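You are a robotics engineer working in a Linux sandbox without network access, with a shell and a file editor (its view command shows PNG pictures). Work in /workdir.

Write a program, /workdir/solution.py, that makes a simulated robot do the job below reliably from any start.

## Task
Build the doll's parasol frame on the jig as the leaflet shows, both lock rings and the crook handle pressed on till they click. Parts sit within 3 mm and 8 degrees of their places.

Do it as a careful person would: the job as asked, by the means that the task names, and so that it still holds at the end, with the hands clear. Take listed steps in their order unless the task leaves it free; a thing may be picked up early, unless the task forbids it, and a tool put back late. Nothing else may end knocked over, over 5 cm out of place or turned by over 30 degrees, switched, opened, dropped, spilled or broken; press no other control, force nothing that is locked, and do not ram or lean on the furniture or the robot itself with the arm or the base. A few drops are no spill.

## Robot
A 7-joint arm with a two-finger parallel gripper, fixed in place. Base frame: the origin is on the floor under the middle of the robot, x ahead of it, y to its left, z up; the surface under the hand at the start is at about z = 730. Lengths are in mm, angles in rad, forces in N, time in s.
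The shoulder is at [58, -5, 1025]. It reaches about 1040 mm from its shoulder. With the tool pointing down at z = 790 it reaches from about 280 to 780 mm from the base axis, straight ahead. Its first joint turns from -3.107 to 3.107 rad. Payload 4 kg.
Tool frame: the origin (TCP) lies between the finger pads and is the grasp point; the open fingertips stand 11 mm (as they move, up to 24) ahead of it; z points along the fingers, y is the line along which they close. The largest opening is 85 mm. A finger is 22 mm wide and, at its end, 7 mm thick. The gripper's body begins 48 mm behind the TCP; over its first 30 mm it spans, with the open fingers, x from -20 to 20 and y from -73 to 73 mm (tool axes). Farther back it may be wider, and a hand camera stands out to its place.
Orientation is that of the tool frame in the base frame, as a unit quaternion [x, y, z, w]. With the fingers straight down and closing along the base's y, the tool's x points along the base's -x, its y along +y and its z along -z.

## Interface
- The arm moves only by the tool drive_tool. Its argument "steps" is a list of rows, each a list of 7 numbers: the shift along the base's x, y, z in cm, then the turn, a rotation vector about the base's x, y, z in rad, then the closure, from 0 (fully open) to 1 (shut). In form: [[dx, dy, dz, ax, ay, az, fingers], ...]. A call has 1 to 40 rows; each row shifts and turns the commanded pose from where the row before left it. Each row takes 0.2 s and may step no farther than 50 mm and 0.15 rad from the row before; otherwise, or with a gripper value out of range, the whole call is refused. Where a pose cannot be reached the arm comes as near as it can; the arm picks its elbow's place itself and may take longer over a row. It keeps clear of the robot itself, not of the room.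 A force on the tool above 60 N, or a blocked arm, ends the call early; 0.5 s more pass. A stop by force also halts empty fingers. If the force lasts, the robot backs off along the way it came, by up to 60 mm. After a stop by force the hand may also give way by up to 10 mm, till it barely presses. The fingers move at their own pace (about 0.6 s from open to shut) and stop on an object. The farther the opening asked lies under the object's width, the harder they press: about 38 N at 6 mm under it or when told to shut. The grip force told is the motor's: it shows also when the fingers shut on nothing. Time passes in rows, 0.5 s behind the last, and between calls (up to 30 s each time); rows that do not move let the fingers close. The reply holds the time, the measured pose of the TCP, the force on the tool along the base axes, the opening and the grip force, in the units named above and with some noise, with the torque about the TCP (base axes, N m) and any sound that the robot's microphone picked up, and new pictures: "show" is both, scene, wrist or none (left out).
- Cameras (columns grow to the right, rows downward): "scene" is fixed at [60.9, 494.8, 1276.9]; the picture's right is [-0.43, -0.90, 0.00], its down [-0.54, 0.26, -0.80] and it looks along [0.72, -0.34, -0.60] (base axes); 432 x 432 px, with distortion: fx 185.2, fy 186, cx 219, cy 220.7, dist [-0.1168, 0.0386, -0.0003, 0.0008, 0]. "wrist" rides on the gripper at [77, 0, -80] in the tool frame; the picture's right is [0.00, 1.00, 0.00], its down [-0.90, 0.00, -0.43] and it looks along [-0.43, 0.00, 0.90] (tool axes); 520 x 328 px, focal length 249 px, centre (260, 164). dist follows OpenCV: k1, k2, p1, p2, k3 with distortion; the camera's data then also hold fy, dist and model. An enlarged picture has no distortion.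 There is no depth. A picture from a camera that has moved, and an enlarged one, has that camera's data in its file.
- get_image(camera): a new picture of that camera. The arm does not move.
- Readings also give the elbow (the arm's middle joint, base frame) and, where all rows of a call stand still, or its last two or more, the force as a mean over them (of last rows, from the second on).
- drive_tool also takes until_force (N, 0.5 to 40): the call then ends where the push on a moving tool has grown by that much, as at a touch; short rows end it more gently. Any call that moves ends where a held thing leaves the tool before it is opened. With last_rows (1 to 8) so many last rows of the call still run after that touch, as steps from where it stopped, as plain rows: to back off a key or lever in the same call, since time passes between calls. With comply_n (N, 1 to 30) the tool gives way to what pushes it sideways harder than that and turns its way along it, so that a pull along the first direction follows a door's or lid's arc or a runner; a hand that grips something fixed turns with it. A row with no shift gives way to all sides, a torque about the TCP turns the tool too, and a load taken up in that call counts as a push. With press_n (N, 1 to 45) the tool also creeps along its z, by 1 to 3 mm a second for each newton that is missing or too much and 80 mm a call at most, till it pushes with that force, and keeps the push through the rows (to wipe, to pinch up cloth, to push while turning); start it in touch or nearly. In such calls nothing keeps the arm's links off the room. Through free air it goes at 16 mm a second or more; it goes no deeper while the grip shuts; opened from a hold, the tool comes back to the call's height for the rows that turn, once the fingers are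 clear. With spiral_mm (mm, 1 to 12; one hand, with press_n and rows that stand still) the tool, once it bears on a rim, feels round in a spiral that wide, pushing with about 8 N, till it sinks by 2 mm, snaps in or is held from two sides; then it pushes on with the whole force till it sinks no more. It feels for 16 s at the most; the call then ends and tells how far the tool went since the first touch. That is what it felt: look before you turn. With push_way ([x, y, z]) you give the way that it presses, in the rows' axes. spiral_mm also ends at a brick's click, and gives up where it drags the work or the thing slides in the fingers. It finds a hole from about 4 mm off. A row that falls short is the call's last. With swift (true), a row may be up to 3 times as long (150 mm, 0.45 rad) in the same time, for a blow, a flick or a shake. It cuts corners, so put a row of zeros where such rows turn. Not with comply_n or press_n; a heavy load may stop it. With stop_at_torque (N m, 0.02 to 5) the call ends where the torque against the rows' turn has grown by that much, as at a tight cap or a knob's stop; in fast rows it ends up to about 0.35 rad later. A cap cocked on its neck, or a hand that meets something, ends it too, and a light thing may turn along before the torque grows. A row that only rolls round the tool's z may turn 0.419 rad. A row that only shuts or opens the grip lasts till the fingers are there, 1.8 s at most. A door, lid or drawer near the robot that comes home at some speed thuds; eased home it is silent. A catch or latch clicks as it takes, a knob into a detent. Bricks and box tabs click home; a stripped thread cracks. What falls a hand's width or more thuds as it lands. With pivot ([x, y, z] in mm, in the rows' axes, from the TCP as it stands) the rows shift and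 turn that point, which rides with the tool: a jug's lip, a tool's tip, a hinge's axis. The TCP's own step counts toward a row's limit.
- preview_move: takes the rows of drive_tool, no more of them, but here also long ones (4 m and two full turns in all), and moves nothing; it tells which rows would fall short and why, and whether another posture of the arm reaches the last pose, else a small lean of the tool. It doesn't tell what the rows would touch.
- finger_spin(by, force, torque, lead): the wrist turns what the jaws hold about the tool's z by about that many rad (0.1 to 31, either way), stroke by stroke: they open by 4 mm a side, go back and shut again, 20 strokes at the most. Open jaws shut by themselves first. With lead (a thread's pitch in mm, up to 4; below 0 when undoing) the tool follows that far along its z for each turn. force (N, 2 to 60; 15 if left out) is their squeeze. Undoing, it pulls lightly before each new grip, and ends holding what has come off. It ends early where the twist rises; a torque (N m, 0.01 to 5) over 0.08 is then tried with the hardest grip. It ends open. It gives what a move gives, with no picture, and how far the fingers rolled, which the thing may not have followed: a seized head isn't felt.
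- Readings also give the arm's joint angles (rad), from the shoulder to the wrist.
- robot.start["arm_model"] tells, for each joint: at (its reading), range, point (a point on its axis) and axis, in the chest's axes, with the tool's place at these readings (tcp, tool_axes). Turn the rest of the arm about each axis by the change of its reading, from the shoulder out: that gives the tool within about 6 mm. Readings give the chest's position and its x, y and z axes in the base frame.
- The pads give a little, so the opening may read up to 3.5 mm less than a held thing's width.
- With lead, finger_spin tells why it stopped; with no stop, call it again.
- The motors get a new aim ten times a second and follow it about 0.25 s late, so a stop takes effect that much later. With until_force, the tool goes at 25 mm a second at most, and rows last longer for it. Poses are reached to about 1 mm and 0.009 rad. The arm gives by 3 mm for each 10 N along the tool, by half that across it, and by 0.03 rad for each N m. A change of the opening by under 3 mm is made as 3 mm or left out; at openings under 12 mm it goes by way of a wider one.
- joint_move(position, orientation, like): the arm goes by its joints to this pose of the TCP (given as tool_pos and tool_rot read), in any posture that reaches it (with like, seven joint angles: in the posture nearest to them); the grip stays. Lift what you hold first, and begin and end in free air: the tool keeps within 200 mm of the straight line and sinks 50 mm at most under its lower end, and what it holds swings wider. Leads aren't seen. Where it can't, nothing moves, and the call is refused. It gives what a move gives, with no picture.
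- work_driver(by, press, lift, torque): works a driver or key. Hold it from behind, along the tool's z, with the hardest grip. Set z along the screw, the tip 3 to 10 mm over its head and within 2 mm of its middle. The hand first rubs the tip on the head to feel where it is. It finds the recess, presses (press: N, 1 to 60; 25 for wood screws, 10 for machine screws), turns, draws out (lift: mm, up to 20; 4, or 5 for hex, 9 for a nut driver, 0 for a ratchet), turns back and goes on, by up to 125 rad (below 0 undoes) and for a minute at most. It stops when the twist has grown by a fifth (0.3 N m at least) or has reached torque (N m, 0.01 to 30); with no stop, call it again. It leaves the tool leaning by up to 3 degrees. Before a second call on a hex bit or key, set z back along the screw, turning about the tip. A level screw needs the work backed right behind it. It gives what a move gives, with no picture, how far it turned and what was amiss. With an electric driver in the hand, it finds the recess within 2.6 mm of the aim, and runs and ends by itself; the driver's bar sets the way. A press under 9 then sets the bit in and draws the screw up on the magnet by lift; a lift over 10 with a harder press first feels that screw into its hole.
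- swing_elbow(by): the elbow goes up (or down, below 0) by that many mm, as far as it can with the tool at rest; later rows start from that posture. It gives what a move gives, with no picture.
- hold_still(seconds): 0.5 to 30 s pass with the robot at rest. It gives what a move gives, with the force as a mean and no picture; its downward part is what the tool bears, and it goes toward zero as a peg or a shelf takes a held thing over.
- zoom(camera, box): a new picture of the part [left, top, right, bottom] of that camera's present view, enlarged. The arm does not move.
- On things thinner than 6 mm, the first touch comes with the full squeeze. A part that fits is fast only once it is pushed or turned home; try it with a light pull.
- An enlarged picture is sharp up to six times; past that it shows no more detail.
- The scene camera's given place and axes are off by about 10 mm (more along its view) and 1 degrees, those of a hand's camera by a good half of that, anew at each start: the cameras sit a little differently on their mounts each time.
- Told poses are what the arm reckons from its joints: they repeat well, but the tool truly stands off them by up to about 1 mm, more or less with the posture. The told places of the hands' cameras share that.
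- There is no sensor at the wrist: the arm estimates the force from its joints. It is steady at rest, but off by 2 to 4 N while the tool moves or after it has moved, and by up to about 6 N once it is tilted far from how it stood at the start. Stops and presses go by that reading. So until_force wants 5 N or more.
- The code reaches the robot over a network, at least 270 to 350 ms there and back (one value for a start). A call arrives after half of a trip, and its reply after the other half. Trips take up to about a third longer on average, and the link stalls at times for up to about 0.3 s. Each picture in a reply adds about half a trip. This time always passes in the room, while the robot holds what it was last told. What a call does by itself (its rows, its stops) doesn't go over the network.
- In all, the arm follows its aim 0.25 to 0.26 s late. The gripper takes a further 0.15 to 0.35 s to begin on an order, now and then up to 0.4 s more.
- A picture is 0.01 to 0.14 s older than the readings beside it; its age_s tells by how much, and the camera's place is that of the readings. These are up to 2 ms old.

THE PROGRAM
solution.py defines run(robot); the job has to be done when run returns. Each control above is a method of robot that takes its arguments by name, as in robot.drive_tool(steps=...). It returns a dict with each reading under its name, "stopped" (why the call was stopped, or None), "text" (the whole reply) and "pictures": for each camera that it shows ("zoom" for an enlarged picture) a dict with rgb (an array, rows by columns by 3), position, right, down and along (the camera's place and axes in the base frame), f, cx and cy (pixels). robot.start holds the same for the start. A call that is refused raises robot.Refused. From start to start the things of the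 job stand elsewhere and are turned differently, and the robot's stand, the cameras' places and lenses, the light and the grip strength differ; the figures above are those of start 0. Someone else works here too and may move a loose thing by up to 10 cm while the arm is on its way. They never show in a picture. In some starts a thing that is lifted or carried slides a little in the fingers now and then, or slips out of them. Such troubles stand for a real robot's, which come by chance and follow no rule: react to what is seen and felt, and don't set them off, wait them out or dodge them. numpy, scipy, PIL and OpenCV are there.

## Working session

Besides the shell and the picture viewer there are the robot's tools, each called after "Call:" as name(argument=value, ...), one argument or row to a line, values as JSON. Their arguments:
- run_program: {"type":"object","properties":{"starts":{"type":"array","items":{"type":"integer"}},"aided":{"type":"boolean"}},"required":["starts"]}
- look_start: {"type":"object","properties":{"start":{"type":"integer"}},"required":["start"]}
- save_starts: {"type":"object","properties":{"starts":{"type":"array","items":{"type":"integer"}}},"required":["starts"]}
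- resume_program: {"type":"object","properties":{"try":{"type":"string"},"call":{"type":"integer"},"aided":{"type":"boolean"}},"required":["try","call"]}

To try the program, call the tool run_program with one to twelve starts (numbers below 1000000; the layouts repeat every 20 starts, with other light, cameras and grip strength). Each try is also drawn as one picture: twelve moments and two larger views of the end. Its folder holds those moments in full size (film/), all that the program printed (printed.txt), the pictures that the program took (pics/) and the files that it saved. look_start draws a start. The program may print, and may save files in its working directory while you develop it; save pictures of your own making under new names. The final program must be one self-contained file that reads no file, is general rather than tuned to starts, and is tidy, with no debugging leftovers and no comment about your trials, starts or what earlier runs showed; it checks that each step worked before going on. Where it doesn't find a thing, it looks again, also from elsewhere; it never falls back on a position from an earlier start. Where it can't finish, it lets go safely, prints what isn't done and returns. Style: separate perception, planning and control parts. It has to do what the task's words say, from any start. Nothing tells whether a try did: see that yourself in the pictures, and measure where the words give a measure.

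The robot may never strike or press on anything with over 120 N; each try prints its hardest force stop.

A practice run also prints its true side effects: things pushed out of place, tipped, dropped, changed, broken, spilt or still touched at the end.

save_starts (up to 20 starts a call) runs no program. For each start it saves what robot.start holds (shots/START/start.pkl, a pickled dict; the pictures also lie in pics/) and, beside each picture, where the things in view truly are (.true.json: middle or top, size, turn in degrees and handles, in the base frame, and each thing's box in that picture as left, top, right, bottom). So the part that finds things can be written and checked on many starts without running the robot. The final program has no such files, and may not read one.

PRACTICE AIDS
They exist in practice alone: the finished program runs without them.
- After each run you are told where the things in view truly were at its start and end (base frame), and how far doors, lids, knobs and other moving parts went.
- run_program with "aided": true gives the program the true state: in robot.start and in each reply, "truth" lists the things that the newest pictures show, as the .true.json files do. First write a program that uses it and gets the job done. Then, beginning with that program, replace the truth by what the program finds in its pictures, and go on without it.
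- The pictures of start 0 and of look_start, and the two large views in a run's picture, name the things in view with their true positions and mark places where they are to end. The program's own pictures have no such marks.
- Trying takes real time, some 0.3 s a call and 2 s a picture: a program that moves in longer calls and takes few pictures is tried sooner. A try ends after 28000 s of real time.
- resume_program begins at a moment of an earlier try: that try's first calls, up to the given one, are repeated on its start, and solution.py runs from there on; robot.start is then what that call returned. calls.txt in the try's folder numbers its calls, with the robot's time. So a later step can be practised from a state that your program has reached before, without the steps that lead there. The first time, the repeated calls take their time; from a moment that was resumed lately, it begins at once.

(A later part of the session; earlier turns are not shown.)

```bash
cd /workdir && cat src/00_geometry.py src/10_models.py
```

```text
"""Builds the doll's parasol frame on its jig.

The file has five parts: geometry, models of the things, perception, planning and control;
the job at its end puts them together. Lengths are in mm, angles in rad, forces in N.
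Poses are 4 x 4 matrices in the base frame unless their name says otherwise.
"""
import contextlib
import functools
import itertools
from dataclasses import dataclass, field

import cv2
import numpy as np
from scipy.ndimage import map_coordinates
from scipy.spatial import ConvexHull
from scipy.spatial.transform import Rotation

# ======================================================================================
# Geometry
# ======================================================================================

DEG = np.pi / 180
SIXTH = np.pi / 3
UP = np.array([0.0, 0.0, 1.0])


def shift(x=0.0, y=0.0, z=0.0):
    pose = np.eye(4)
    pose[:3, 3] = x, y, z
    return pose


def turn(vector):
    pose = np.eye(4)
    pose[:3, :3] = cv2.Rodrigues(np.asarray(vector, float))[0]
    return pose


def turn_x(angle):
    return turn([angle, 0, 0])


def turn_y(angle):
    return turn([0, angle, 0])


def turn_z(angle):
    return turn([0, 0, angle])


def inverse(pose):
    result = np.eye(4)
    result[:3, :3] = pose[:3, :3].T
    result[:3, 3] = -pose[:3, :3].T @ pose[:3, 3]
    return result


def apply(pose, points):
    return np.asarray(points, float) @ pose[:3, :3].T + pose[:3, 3]


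def rotation_vector(matrix):
    return Rotation.from_matrix(matrix[:3, :3]).as_rotvec()


def nudged(pose, twist):
    """The pose moved along and turned about its own axes."""
    return pose @ shift(*twist[:3]) @ turn(twist[3:])


def twist_between(start, end):
    step = inverse(start) @ end
    return np.r_[step[:3, 3], rotation_vector(step)]


def gap(first, second):
    """Distance and angle between two poses."""
    twist = twist_between(first, second)
    return norm(twist[:3]), norm(twist[3:])


def raised(pose, height):
    return shift(z=height) @ pose


def norm(vectors):
    return np.linalg.norm(vectors, axis=-1)


def unit(vectors):
    return vectors / np.maximum(norm(vectors), 1e-9)[..., None]


def wrap(angle, period=2 * np.pi):
    return (angle + period / 2) % period - period / 2


def bearing(vector):
    return np.arctan2(vector[1], vector[0])


def heading(angle):
    return np.array([np.cos(angle), np.sin(angle), 0.0])


def yaw_of(pose):
    return bearing(pose[:3, 0])


def tilt_of(pose):
    return np.arccos(np.clip(pose[2, 2], -1, 1))


def level_pose(place, yaw):
    return shift(*place) @ turn_z(yaw)


def swing(start, end):
    """The shortest turn that takes one direction to another."""
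    axis = np.cross(start, end)
    if norm(axis) < 1e-9:
        axis = 1e-12 * np.cross(start, [0.6, 0.64, 0.48])
    return turn(axis / norm(axis) * np.arctan2(norm(axis), start @ end))


def circle(radius, z=0.0, count=48, phase=0.0):
    angles = phase + np.arange(count) * 2 * np.pi / count
    return np.c_[radius * np.cos(angles), radius * np.sin(angles), np.full(count, z)]


def rounded(corners, radius, steps=4):
    """A convex counter-clockwise outline with its corners rounded."""
    corners, outline = np.asarray(corners, float), []
    for before, corner, after in zip(np.roll(corners, 1, 0), corners, np.roll(corners, -1, 0)):
        first = bearing(corner - before) - np.pi / 2
        sweep = wrap(bearing(after - corner) - np.pi / 2 - first)
        centre = corner - heading(first + sweep / 2)[:2] * radius / np.cos(sweep / 2)
        outline += [centre + radius * heading(first + sweep * k / steps)[:2] for k in range(steps + 1)]
    return np.array(outline)


def rectangle(half_x, half_y):
    return np.array([[half_x, -half_y], [half_x, half_y], [-half_x, half_y], [-half_x, -half_y]], float)


def zero_line(grid, values):
    """The segments along which a value, given at the points of a grid, is zero."""
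    both = np.dstack([grid, values + 1e-9])
    starts = np.stack([both[:-1, :-1], both[:-1, 1:], both[1:, 1:], both[1:, :-1]], 2).reshape(-1, 4, 4)
    ends = np.roll(starts, -1, 1)
    crossed = starts[..., 3] * ends[..., 3] < 0
    starts, ends = starts[crossed], ends[crossed]
    return (starts + (ends - starts) * starts[:, 3:] / (starts[:, 3:] - ends[:, 3:]))[:, :3].reshape(-1, 2, 3)


class Shape:
    """A rigid thing: its sharp edges, its round sides and the convex solids that fill it."""

    def __init__(self):
        self.edges = np.zeros((0, 2, 3))
        self.barrels = np.zeros((0, 8))
        self.bends = []
        self.solids = []
        self._packed = None

    def loop(self, points):
        self.edges = np.concatenate([self.edges, np.stack([points, np.roll(points, -1, 0)], 1)])
        return self

    def solid(self, points, edges=True):
        """Adds the convex hull of the points."""
        points = np.asarray(points, float)
        hull = ConvexHull(points)
        _, distinct = np.unique(np.round(hull.equations, 3) + 0.0, axis=0, return_index=True)
        self.solids.append((hull.equations[distinct], points[hull.vertices]))
        if edges:
            pairs = {tuple(sorted(np.delete(face, k)))
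                     for face, plane, neighbours in zip(hull.simplices, hull.equations, hull.neighbors)
                     for k, other in enumerate(neighbours) if plane[:3] @ hull.equations[other, :3] < 0.93}
            self.edges = np.concatenate([self.edges, points[np.array(sorted(pairs))]])
        return self

    def prism(self, outline, bottom, top, edges=True):
        return self.solid([[x, y, z] for z in (bottom, top) for x, y in np.asarray(outline)[:, :2]], edges)

    def box(self, xs, ys, zs, edges=True):
        return self.solid(list(itertools.product(xs, ys, zs)), edges)

    def barrel(self, start, end, radius, end_radius=None):
        """Adds a round side, whose outline depends on where it is seen from."""
        row = np.r_[start, end, radius, radius if end_radius is None else end_radius]
        self.barrels = np.vstack([self.barrels, row])
        return self

    def bend(self, sections, radius):
        """Adds a bent tube through the origins of these poses, along their z axes."""
        rings = np.array([apply(pose, circle(radius, 0, 24)[np.arange(25) % 24]) for pose in sections])
        self.bends.append((rings, np.array(sections)[:, None, :3, 3]))
        for start, end in zip(sections[::2], sections[2::2]):
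            self.solid(np.vstack([apply(pose, circle(radius - 0.2, 0, 8)) for pose in (start, end)]), False)
        return self

    def turned(self, profile, bore=()):
        """Adds a body of revolution about z; profile and bore list (radius, z) from below."""
        for radius, z in (*profile, *bore):
            self.loop(circle(radius, z))
        for (r0, z0), (r1, z1) in zip(profile, profile[1:]):
            if z1 - z0 > 2:
                self.barrel([0, 0, z0], [0, 0, z1], r0, r1)
        if not bore:
            return self.solid(np.vstack([circle(r, z, 12) for r, z in profile]), False)
        for k in range(8):
            ring = [circle(r, z, 16)[[2 * k, 2 * k + 1, (2 * k + 2) % 16]] for r, z in profile]
            ring += [circle(r / np.cos(np.pi / 8), z, 8)[[k, (k + 1) % 8]] for r, z in bore]
            self.solid(np.vstack(ring), False)
        return self

    def add(self, other, pose):
        self.edges = np.concatenate([self.edges, apply(pose, other.edges)])
        ends = [apply(pose, other.barrels[:, k:k + 3]) for k in (0, 3)]
        self.barrels = np.vstack([self.barrels, np.c_[ends[0], ends[1], other.barrels[:, 6:]]])
        self.bends += [(apply(pose, rings), apply(pose, spine)) for rings, spine in other.bends]
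        self.solids += [(planes @ inverse(pose), apply(pose, corners)) for planes, corners in other.solids]
        return self

    def outline(self, eye):
        """All edges, with the sides of the barrels and the bends as they are seen from the eye."""
        start, end, radii = self.barrels[:, :3], self.barrels[:, 3:6], self.barrels[:, 6:]
        axis = unit(end - start)
        towards = eye - start
        towards = towards - axis * np.sum(towards * axis, 1, keepdims=True)
        cosine = np.minimum(radii[:, 0] / np.maximum(norm(towards), 1e-6), 1)[:, None]
        front, side = unit(towards) * cosine, np.cross(axis, unit(towards)) * np.sqrt(1 - cosine ** 2)
        sides = [np.stack([start + out * radii[:, :1], end + out * radii[:, 1:]], 1)
                 for out in (front + side, front - side)]
        contours = [zero_line(rings, np.sum((rings - spine) * (eye - rings), 2)) for rings, spine in self.bends]
        return np.concatenate([self.edges, *sides, *contours])

    @property
    def corners(self):
        return np.vstack([corners for _, corners in self.solids])

    @property
    def spheres(self):
        """Middles and radii of spheres round the solids."""
        if self._packed is None:
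            middles = np.array([(c.min(0) + c.max(0)) / 2 for _, c in self.solids])
            self._packed = middles, np.array([norm(c - m).max() for (_, c), m in zip(self.solids, middles)])
        return self._packed

    def hides(self, points, eye, margin=-0.12):
        """Which of the points this shape, grown by the margin, hides from the eye."""
        hidden = np.zeros(len(points), bool)
        if not self.solids or not len(points):
            return hidden
        rays = eye - points
        middles, radii = self.spheres
        offsets = middles[:, None] - points
        along = np.clip(np.sum(offsets * rays, 2) / np.sum(rays * rays, 1), 0, 1)
        near = norm(offsets - along[..., None] * rays) < radii[:, None] + max(margin, 0)
        for k in np.flatnonzero(near.any(1)):
            which = np.flatnonzero(near[k] & ~hidden)
            planes = self.solids[k][0]
            height = points[which] @ planes[:, :3].T + planes[:, 3] - margin
            rate = rays[which] @ planes[:, :3].T
            crossing = -height / np.where(np.abs(rate) < 1e-9, 1e-9, rate)
            enter = np.where(rate <= -1e-9, crossing, 0).max(1, initial=0)
            leave = np.where(rate > -1e-9, crossing, 1).min(1, initial=1)
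            hidden[which] = enter < leave
        return hidden

    def clearance(self, points, limit):
        """For each point, a lower bound of its distance from the shape, up to the limit."""
        result = np.full(len(points), float(limit))
        middles, radii = self.spheres
        near = norm(middles[:, None] - points) < radii[:, None] + limit
        for k in np.flatnonzero(near.any(1)):
            planes, which = self.solids[k][0], np.flatnonzero(near[k])
            result[which] = np.minimum(result[which], (points[which] @ planes[:, :3].T + planes[:, 3]).max(1))
        return result


# ======================================================================================
# Models of the things and of the hand
# ======================================================================================

TABLE_Z = 730.0
SLAB_TOP = 12.0
LANES = (-85, -51, -17, 17, 51, 85)
STICK_TOP = 200.0
PIN_RADIUS = 16.1
MAX_OPENING = 85.0


def jig_shape():
    """Origin under the stick on the table, x towards a fork."""
    jig = Shape().prism(rounded(circle(165, 0, 6)[:, :2], 20), 0, 16)
    jig.turned([(49.9, 16), (49.9, 26), (47.9, 28)]).turned([(9.5, 28), (9.5, 34)])
    jig.solid(np.vstack([circle(r, z, 6, SIXTH / 2) for r, z in ((5.2, 34), (5.2, 168), (4.2, 170))]))
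    jig.turned([(3.03, 170), (3.03, 198.85), (1.9, STICK_TOP)])
    fork = Shape().box((128, 140), (-11, 11), (16, 40))
    for side in (1, -1):
        fork.solid([(x, side * y, z) for x in (128, 140) for y, z in ((3.1, 40), (11, 40), (11, 49), (5.7, 49))])
    for k in range(6):
        jig.add(fork, turn_z(k * SIXTH))
    return jig


def hub_shape(top):
    """The notch or the runner: origin in the middle of the underside, x along a slot."""
    mirror = turn_z(SIXTH) @ np.diag([1, -1, 1, 1.0])
    ridge = heading(SIXTH / 2)

    def both_sides(points):
        return np.vstack([points, apply(mirror, points)])

    def at(radius, z):
        return radius * ridge + [0, 0, z]

    sector = Shape().solid(both_sides([(x, 3.17, z) for x in (9.2, 25.03) for z in (0, 9)]
                                      + [at(25.45, 0), at(25.45, 9)]), False)
    lip = Shape().solid([(x, 3.17, z) for x in (19.2, 25.03) for z in (9, 12)] + [(20.15, 4.36, 14.5), (24.7, 4.36, 14.5)]
                        + [at(22.17, 9), at(22.17, 12), at(23.27, 14.5), at(25.45, 9), at(25.45, 14.5)], False)
    lines = [[(10, 3.17, 0), (25.03, 3.17, 0), at(25.45, 0), at(25.45, 14.5), (24.7, 4.36, 14.5), (20.15, 4.36, 14.5),
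              at(23.27, 14.5)],
             [(25.03, 3.17, 0), (25.03, 3.17, 12), (24.7, 4.36, 14.5)],
             [(10, 3.17, 9), (19.2, 3.17, 9), at(22.17, 9)],
             [(19.2, 3.17, 9), (19.2, 3.17, 12), (25.03, 3.17, 12)],
             [(19.2, 3.17, 12), (20.15, 4.36, 14.5)]]
    lip.edges = np.array([pair for line in lines for pair in zip(line, line[1:])], float)
    sector.add(lip, np.eye(4)).add(lip, mirror)
    hub = Shape().turned([(10.5, 0), (10.5, top - 1), (9.5, top)])
    hub.loop(circle(5.48, top, 6, SIXTH / 2)).loop(circle(5.48, 0, 6, SIXTH / 2))
    for k in range(6):
        hub.add(sector, turn_z(k * SIXTH))
    return hub


def tube_shape(radius, height, bevel, bore, lead_in):
    """A ring that is the same either way up: origin in the middle of the underside."""
    return Shape().turned([(radius - bevel, 0), (radius, bevel), (radius, height - bevel), (radius - bevel, height)],
                          [(bore + lead_in, 0), (bore, lead_in), (bore, height - lead_in), (bore + lead_in, height)])


def cup_shape():
    """Origin in the middle of the open underside."""
    cup = Shape().turned([(14.6, 0), (15, 0.4), (15, 9.3), (15, 11.75), (14.05, 13)], [(12.45, 0), (12.45, 10)])
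    return cup.loop(circle(3.35, 13)).loop(circle(3.85, 10)).solid(np.vstack([circle(13.9, z, 12) for z in (10, 13)]), False)


def crook_shape():
    """Origin in the middle of the socket's mouth, the hook towards x."""
    sections = [shift(18, 0, 41) @ turn_y(angle) @ shift(-18) for angle in np.linspace(0, 3.45, 25)]
    crook = Shape().turned([(6.5, 0), (6.5, 16.6), (6.5, 41.1)]).bend(sections, 6.4)
    return crook.loop(apply(sections[-1], circle(6.4)))


def rod_shape(near, far, half_width, half_height, bevel):
    """A rib's or stretcher's bar and cross pin: origin in the pin, x along the bar."""
    profile = [(x, side * z) for side in (1, -1) for x, z in (
        (near, half_height - bevel), (near + bevel, half_height), (far - bevel, half_height), (far, half_height - bevel))]
    rod = Shape().solid([(x, y, z) for x, z in profile for y in (-half_width, half_width)])
    return rod.add(Shape().turned([(1.5, -6.2), (1.5, 6.2)]), turn_x(np.pi / 2))


def rib_shape():
    rib = rod_shape(-4, 148.7, 2.5, 3.85, 2.4)
    for side in (1, -1):
        section = ((2.5, -3), (3.85, -3), (5.87, 12.1), (4.55, 12.1), (2.5, 3.85))
        rib.solid([(x, side * y, z) for x in (63.85, 80) for y, z in section])
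    return rib


def slab_shape(half_x, half_y):
    return Shape().prism(rounded(rectangle(half_x, half_y), 8, 3), 0, SLAB_TOP)


def board_shape():
    """Origin under the middle, y from the hubs' pegs to the crook's socket."""
    board = slab_shape(85, 145)
    board.add(Shape().turned([(13.2, 12), (13.2, 26)], [(7.1, 12), (7.1, 26)]), shift(30, 105))
    board.add(Shape().turned([(21, 12), (21, 15)], [(15.8, 12), (15.8, 15)]), shift(42, 35))
    for x in (-42, 42):
        board.add(Shape().turned([(4, 12), (4, 21), (3, 22)]), shift(x, -105))
        board.add(Shape().turned([(14, 12), (14, 18)]).turned([(9.5, 18), (9.5, 23)]), shift(x, -35))
    board.add(Shape().turned([(4.5, 12), (4.5, 22)]), shift(-42, 35))
    return board.add(Shape().turned([(7, 12), (7, 16)]).turned([(2.5, 16), (2.5, 22)]), shift(-42, 105))


def rack_shape():
    """Origin under the middle, x along the rods from pin to tip."""
    rack = slab_shape(150, 107.5)
    for x in (-112, -68, -10, 105.3):
        rack.box((x - 4, x + 4), (-100, 100), (12, 22))
        for lane, side in itertools.product(LANES, (1, -1)):
            rack.box((x - 4, x + 4), (lane + side * 3.6, lane + side * 7.4), (22, 26))
    return rack


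def leaflet_shape():
    """Origin in the middle of the sheet's lower edge, x towards its back."""
    sheet = np.array([[0, -210, 0], [145, -210, 265], [145, 210, 265], [0, 210, 0]], float)
    return Shape().loop(sheet).solid(np.vstack([sheet, [[193, -210, 0], [193, 210, 0]]]), False)


def fingertip(opening):
    """How far the fingertips stand ahead of the TCP."""
    return np.sqrt(57.15 ** 2 - (opening / 2 - 5.3) ** 2) - 32.45


@functools.cache
def pads_shape(opening):
    pads, tip, half = Shape(), fingertip(opening), opening / 2
    for side in (1, -1):
        pads.box((-11, 11), (side * half, side * (half + 6.6)), (tip - 37.5, tip))
        pads.box((-8, 8), (side * (half + 6), side * (half + 13.5)), (tip - 40, tip - 6), False)
    return pads


@functools.cache
def links_shape(opening):
    """The fingers behind their pads, the gripper's body and the wrist, in the tool frame."""
    hand, tip, half = Shape(), fingertip(opening), opening / 2
    for side in (1, -1):
        links = ((half, tip - 36), (half + 17, tip - 36), (half + 31, tip - 50), (62 + 0.13 * opening, -62 - 0.33 * opening),
                 (30, -100), (5, -80))
        hand.solid([(x, side * y, z) for x in (-19.5, 19.5) for y, z in links], False)
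    hand.box((-20, 20), (-25, 25), (-100, -48), False).box((-55, -30), (-18, 18), (-119, -81), False)
    return hand.solid(np.vstack([circle(r, z, 10) for r, z in ((39, -99), (39, -230), (50, -280), (50, -350))]), False)


@functools.cache
def bulk_shape(opening):
    """All of the hand but the pads, with its cameras."""
    hand = Shape().add(links_shape(opening), np.eye(4)).box((35, 82), (-46, 46), (-165, -130), False)
    bracket = ((84, -80), (99, -99), (80, -113), (60, -92), (37, -124), (37, -112))
    return hand.solid([(x, y, z) for y in (-16, 16) for x, z in bracket], False)


def tool_axes(side, lean=0.0):
    """The tool pointing down with its camera towards the bearing `side`, and leaning over to it."""
    return turn_z(side) @ turn_x(np.pi) @ turn_y(-lean)


@dataclass(eq=False)
class Body:
    """A shape at a pose. In a fit it may stray from that pose by `slack`, along and about its axes."""
    shape: Shape
    pose: np.ndarray
    slack: tuple = (0,) * 6
    in_hand: bool = False
    score: float = 0.0
    evidence: float = 0.0


@dataclass(eq=False)
class Grip:
    """The tool's pose in a part's frame. A part that is gripped askew may settle into another grip."""
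    pose: np.ndarray
    width: float
    cost: float
    play: float = 12.0
    settled: "Grip" = None

    @property
    def opening(self):
        return max(self.width + self.play, 12.5)

    def moved(self, before=np.eye(4), after=np.eye(4), cost=0.0):
        return Grip(before @ self.pose @ after, self.width, self.cost + cost, self.play,
                    self.settled and self.settled.moved(before, after))


def pinch(width, lean, x, z, cost, play=12.0):
    """The grip, closing along y, that has the pads' lowest corners at x and z."""
    pose = shift(x, 0, z) @ tool_axes(0, lean) @ shift(-11 if lean >= 0 else 11, 0, -fingertip(width))
    return Grip(pose, width, cost, play)


def round_grips(width, floor, top, cost=0.0):
    """Grips across a round side that reaches from floor to top; leaning ones let the stick pass the hand."""
    grips = []
    for lean, x in ((0, 11), (15, 6), (25, 2), (32, 1), (38, 1), (44, 1), (45, 3), (45, 8)):
        covered = top - floor - x * np.tan(lean * DEG)
        if covered > 3:
            grips.append(pinch(width, lean * DEG, x, floor, cost + 6 / covered + (lean / 40) ** 2))
    return grips


def side_grips(width, z, leans, cost):
    """Grips across a round side at z that keep the pads off a floor on which that side lies."""
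    grips = []
    for lean in np.array(leans) * DEG:
        depth = min((width / 2 - 0.9 - 11 * abs(np.cos(lean))) / np.sin(lean), 6)
        grips.append(Grip(shift(z=z) @ tool_axes(0, lean) @ shift(z=depth - fingertip(width)), width, cost))
    return with_reversed(grips, 0.3)


def with_flipped(grips, height):
    """Adds the grips that take the part from its other end."""
    return grips + [grip.moved(shift(z=height) @ turn_x(np.pi), cost=1) for grip in grips]


def with_reversed(grips, cost):
    """Adds the same grips with the camera on the other side."""
    return grips + [grip.moved(after=turn_z(np.pi), cost=cost) for grip in grips]


def crook_grips():
    """Grips over the hook, and across the shaft from any side."""
    over = [pinch(13, lean * DEG, x, 33, abs(lean) / 30) for lean, x in ((0, 15), (15, 9), (-15, -7), (30, 3), (-30, -3))]
    over += [over[0].moved(shift(18, 0, 41) @ turn_y(angle * DEG) @ shift(-18, 0, -41), cost=4) for angle in (-90, -45, 45, 90)]
    slanting = [pinch(13, lean * DEG, 22 * np.cos(lean * DEG) - 5.6, 2, 2) for lean in (45, 52)]
    across = with_reversed(slanting, 0.3) + side_grips(13, 13, (70, 90, 110), 4)
    return with_reversed(over, -0.3) + [grip.moved(turn_z(spin)) for grip in across for spin in np.arange(0, 360, 15) * DEG]


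# Colours are ranges of brightness, hue (degrees, from yellow towards red) and chroma; see View.tint.
TABLE_TOP = ((-0.5, 0.2), (-53, -37), (0.12, 0.19))
WOOD = ((-1.0, 0.3), (28, 38), (0.33, 0.48))
BAMBOO = ((-0.9, 0.5), (15, 23), (0.32, 0.6))
BLUE = ((-0.8, 0.0), (-143, -127), (0.2, 0.35))
WHITE = ((0.2, 0.8), (-180, 180), (0, 0.07))
BLACK = ((-2.5, -0.7), (-180, 180), (0, 0.12))
GREEN = ((-1.7, -0.4), (-64, -44), (0.35, 0.85))
GOLD = ((-1.2, 0.5), (5, 18), (0.7, 1.8))
RED = ((-1.3, 0.0), (68, 96), (0.6, 1.4))
BROWN = ((-1.4, -0.45), (39, 60), (0.3, 0.7))


@dataclass(eq=False)
class Kind:
    """A kind of part. It looks the same after each of so many turns (0: after any), and perhaps flipped over."""
    name: str
    shape: Shape
    colour: tuple
    grips: list
    turns: int = 1
    flip_height: float = None

    def twins(self):
        """The poses in which the part looks the same."""
        count = self.turns or 24
        flips = [np.eye(4)] + ([] if self.flip_height is None else [shift(z=self.flip_height) @ turn_x(np.pi)])
        return [flip @ turn_z(2 * np.pi * k / count) for flip in flips for k in range(count)]

    def middle(self):
        return (self.shape.corners.min(0) + self.shape.corners.max(0)) / 2

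    def radius(self):
        return norm(self.shape.corners - self.middle).max()

    def paint(self):
        """The part's colours, each with points that show it and with its weight."""
        return [(self.colour, np.array([corners.mean(0) for _, corners in self.shape.solids]), 1.0)]

    @property
    def marks(self):
        """The points to look at."""
        return self.middle[None]

    def grips_at(self, pose):
        return self.grips

    def resting(self, pose):
        """The part turned as in the pose, with its middle over the origin and its lowest point at z = 0."""
        pose = shift(*-apply(pose, self.middle)) @ pose
        return raised(pose, -apply(pose, self.shape.corners)[:, 2].min())

    def lies(self):
        """The distinct ways in which the part may lie or lean."""
        ups, symmetries = [], np.array(self.twins)[:, :3, :3]
        for tilt, spin in itertools.product(np.arange(0, 181, 15) * DEG, np.arange(0, 360, 15) * DEG):
            up = np.sin(tilt) * heading(spin) + np.cos(tilt) * UP
            if all((symmetries @ up @ other).max() < np.cos(9 * DEG) for other in ups):
                ups.append(up)
        return [pose for pose in (self.resting(swing(up, UP)) for up in ups) if apply(pose, self.middle)[2] < 35]


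@dataclass(eq=False)
class Rod(Kind):
    """A rib or a stretcher: its bar's tip and section, where it is best gripped, at which leans, and its brass."""
    tip: float = 0.0
    section: tuple = ()
    holds: tuple = ()
    leans: tuple = ()
    brass: tuple = ()

    def paint(self):
        return [(self.colour, np.linspace([2, 0, 0], [self.tip - 2, 0, 0], 24), 0.7), (GOLD, np.array(self.brass), 0.3)]

    @property
    def marks(self):
        return np.array([[0, 0, 0], [self.tip, 0, 0]])

    def grips_at(self, pose):
        """Grips across the faces that are nearest to upright, with the pads flat on them or nearer to upright."""
        roll, grips = np.arctan2(-pose[2, 1], pose[2, 2]), []
        for quarter in range(4):
            askew = wrap(roll - quarter * np.pi / 2)
            shares = (0,) if abs(askew) < 3 * DEG else (0, 1) if abs(askew) < 14 * DEG else (0, 0.5, 1)
            for share, x, lean, under in itertools.product(shares, self.holds, self.leans, (4, -0.9, -1.8)):
                if abs(askew) < 55 * DEG:
                    grips.append(self._grip(quarter, share * askew, x, lean * DEG, under))
        return with_reversed(grips, 1.5)

    def _grip(self, quarter, askew, x, lean, under):
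        across, upright = self.section[::-1] if quarter % 2 else self.section
        cosine, sine = np.cos(askew), abs(np.sin(askew))
        cost = min(abs(x - self.holds[0]) / 20, 1.2) + 1.7 * max(-under, 0) + 5 * sine + (quarter % 2) * abs(lean) / 0.3
        flat = pinch(across, lean, x + np.copysign(11, lean), -(upright * cosine + across * sine) / 2 - under, cost,
                     7.0 if quarter % 2 else 12.0).moved(turn_x(quarter * np.pi / 2))
        return Grip(turn_x(askew) @ flat.pose, across * cosine + upright * sine, cost, flat.play, flat if askew else None)


PIN_ENDS = ((0, 4.6, 0), (0, -4.6, 0))
LYING = (60, 75, 90)
HUB_RIM_GRIPS = with_flipped(round_grips(50.1, 1.5, 12, 0.8) + side_grips(50.1, 7, LYING, 4), 14.5)
NOTCH = Kind("notch", hub_shape(24), BLACK, round_grips(21, 15.5, 23) + HUB_RIM_GRIPS, 6)
RUNNER = Kind("runner", hub_shape(44), GREEN, round_grips(21, 22, 43) + side_grips(21, 33, LYING, 4) + HUB_RIM_GRIPS, 6)
RING = Kind("lock ring", tube_shape(25, 8, 1, 10.75, 1.4), WHITE, round_grips(50, 1.2, 7) + side_grips(50, 4, LYING, 4), 0, 8)
SLEEVE = Kind("sleeve", tube_shape(8.8, 22, 0.5, 5.35, 1.15), GOLD, round_grips(17.6, 4, 21.5) + side_grips(17.6, 13, LYING, 4), 0, 22)
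CUP = Kind("tip cup", cup_shape(), GOLD,
           with_flipped(round_grips(30, 1.5, 12.5) + side_grips(30, 6.5, LYING, 4), 13) + round_grips(30, 4, 12.5), 0)
COLLAR = Kind("collar", tube_shape(8.95, 11, 2.2, 3.3, 1.05), RED, round_grips(17.8, 1.2, 8.8) + side_grips(17.8, 5.5, LYING, 4), 0, 11)
CROOK = Kind("crook handle", crook_shape(), BROWN, crook_grips())
RIB = Rod("rib", rib_shape(), BAMBOO, [], 1, None, 148.7, (5, 7.7), (50, 44, 22, 100, 120, 141), (8, 4, 0, -12, -22, -32, -42),
          (*PIN_ENDS, *((x, y, 8.5) for x in (68, 76) for y in (-4.6, 4.6))))
STRETCHER = Rod("stretcher", rod_shape(-3, 86.2, 1.95, 2.9, 1.8), RED, [], 1, 0, 86.2, (3.9, 5.8), (47, 43, 39, 20, 62, 79),
                (-20, -25, -15, -32, 0, 12), PIN_ENDS)


@dataclass(eq=False)
class Part(Body):
    kind: Kind = None

    @property
    def middle(self):
        return apply(self.pose, self.kind.middle)


@dataclass(eq=False)
class Fixture:
    """A thing that stands on the table: the level and the outline of its coloured patch, how many times that
    outline repeats in a turn, and the parts that the fixture holds at first."""
    name: str
    shape: Shape
    colour: tuple
    level: float
    patch: np.ndarray
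    turns: int
    holds: list = field(default_factory=list)


JIG = Fixture("jig", jig_shape(), BLUE, 16, circle(165, 0, 6), 6)
LEAFLET = Fixture("leaflet", leaflet_shape(), WHITE, 0, np.c_[rectangle(15, 210) + [15, 0], np.zeros(4)], 1)
BOARD = Fixture("board", board_shape(), WOOD, SLAB_TOP, np.c_[rectangle(85, 145), np.zeros(4)], 2,
                [(RING, shift(-42, -35, 18)), (RING, shift(42, -35, 18)), (SLEEVE, shift(-42, 35, 12)),
                 (COLLAR, shift(-42, 105, 16)), (CROOK, shift(29.8, 105, 12.4) @ turn_y(3.7 * DEG))])
RACK = Fixture("rack", rack_shape(), WOOD, SLAB_TOP, np.c_[rectangle(150, 107.5), np.zeros(4)], 2,
               [(kind, shift(x, lane, z)) for kind, x, z in ((RIB, -25, 25.85), (STRETCHER, -132, 24.9)) for lane in LANES])
FIXTURES = (JIG, BOARD, RACK, LEAFLET)
```

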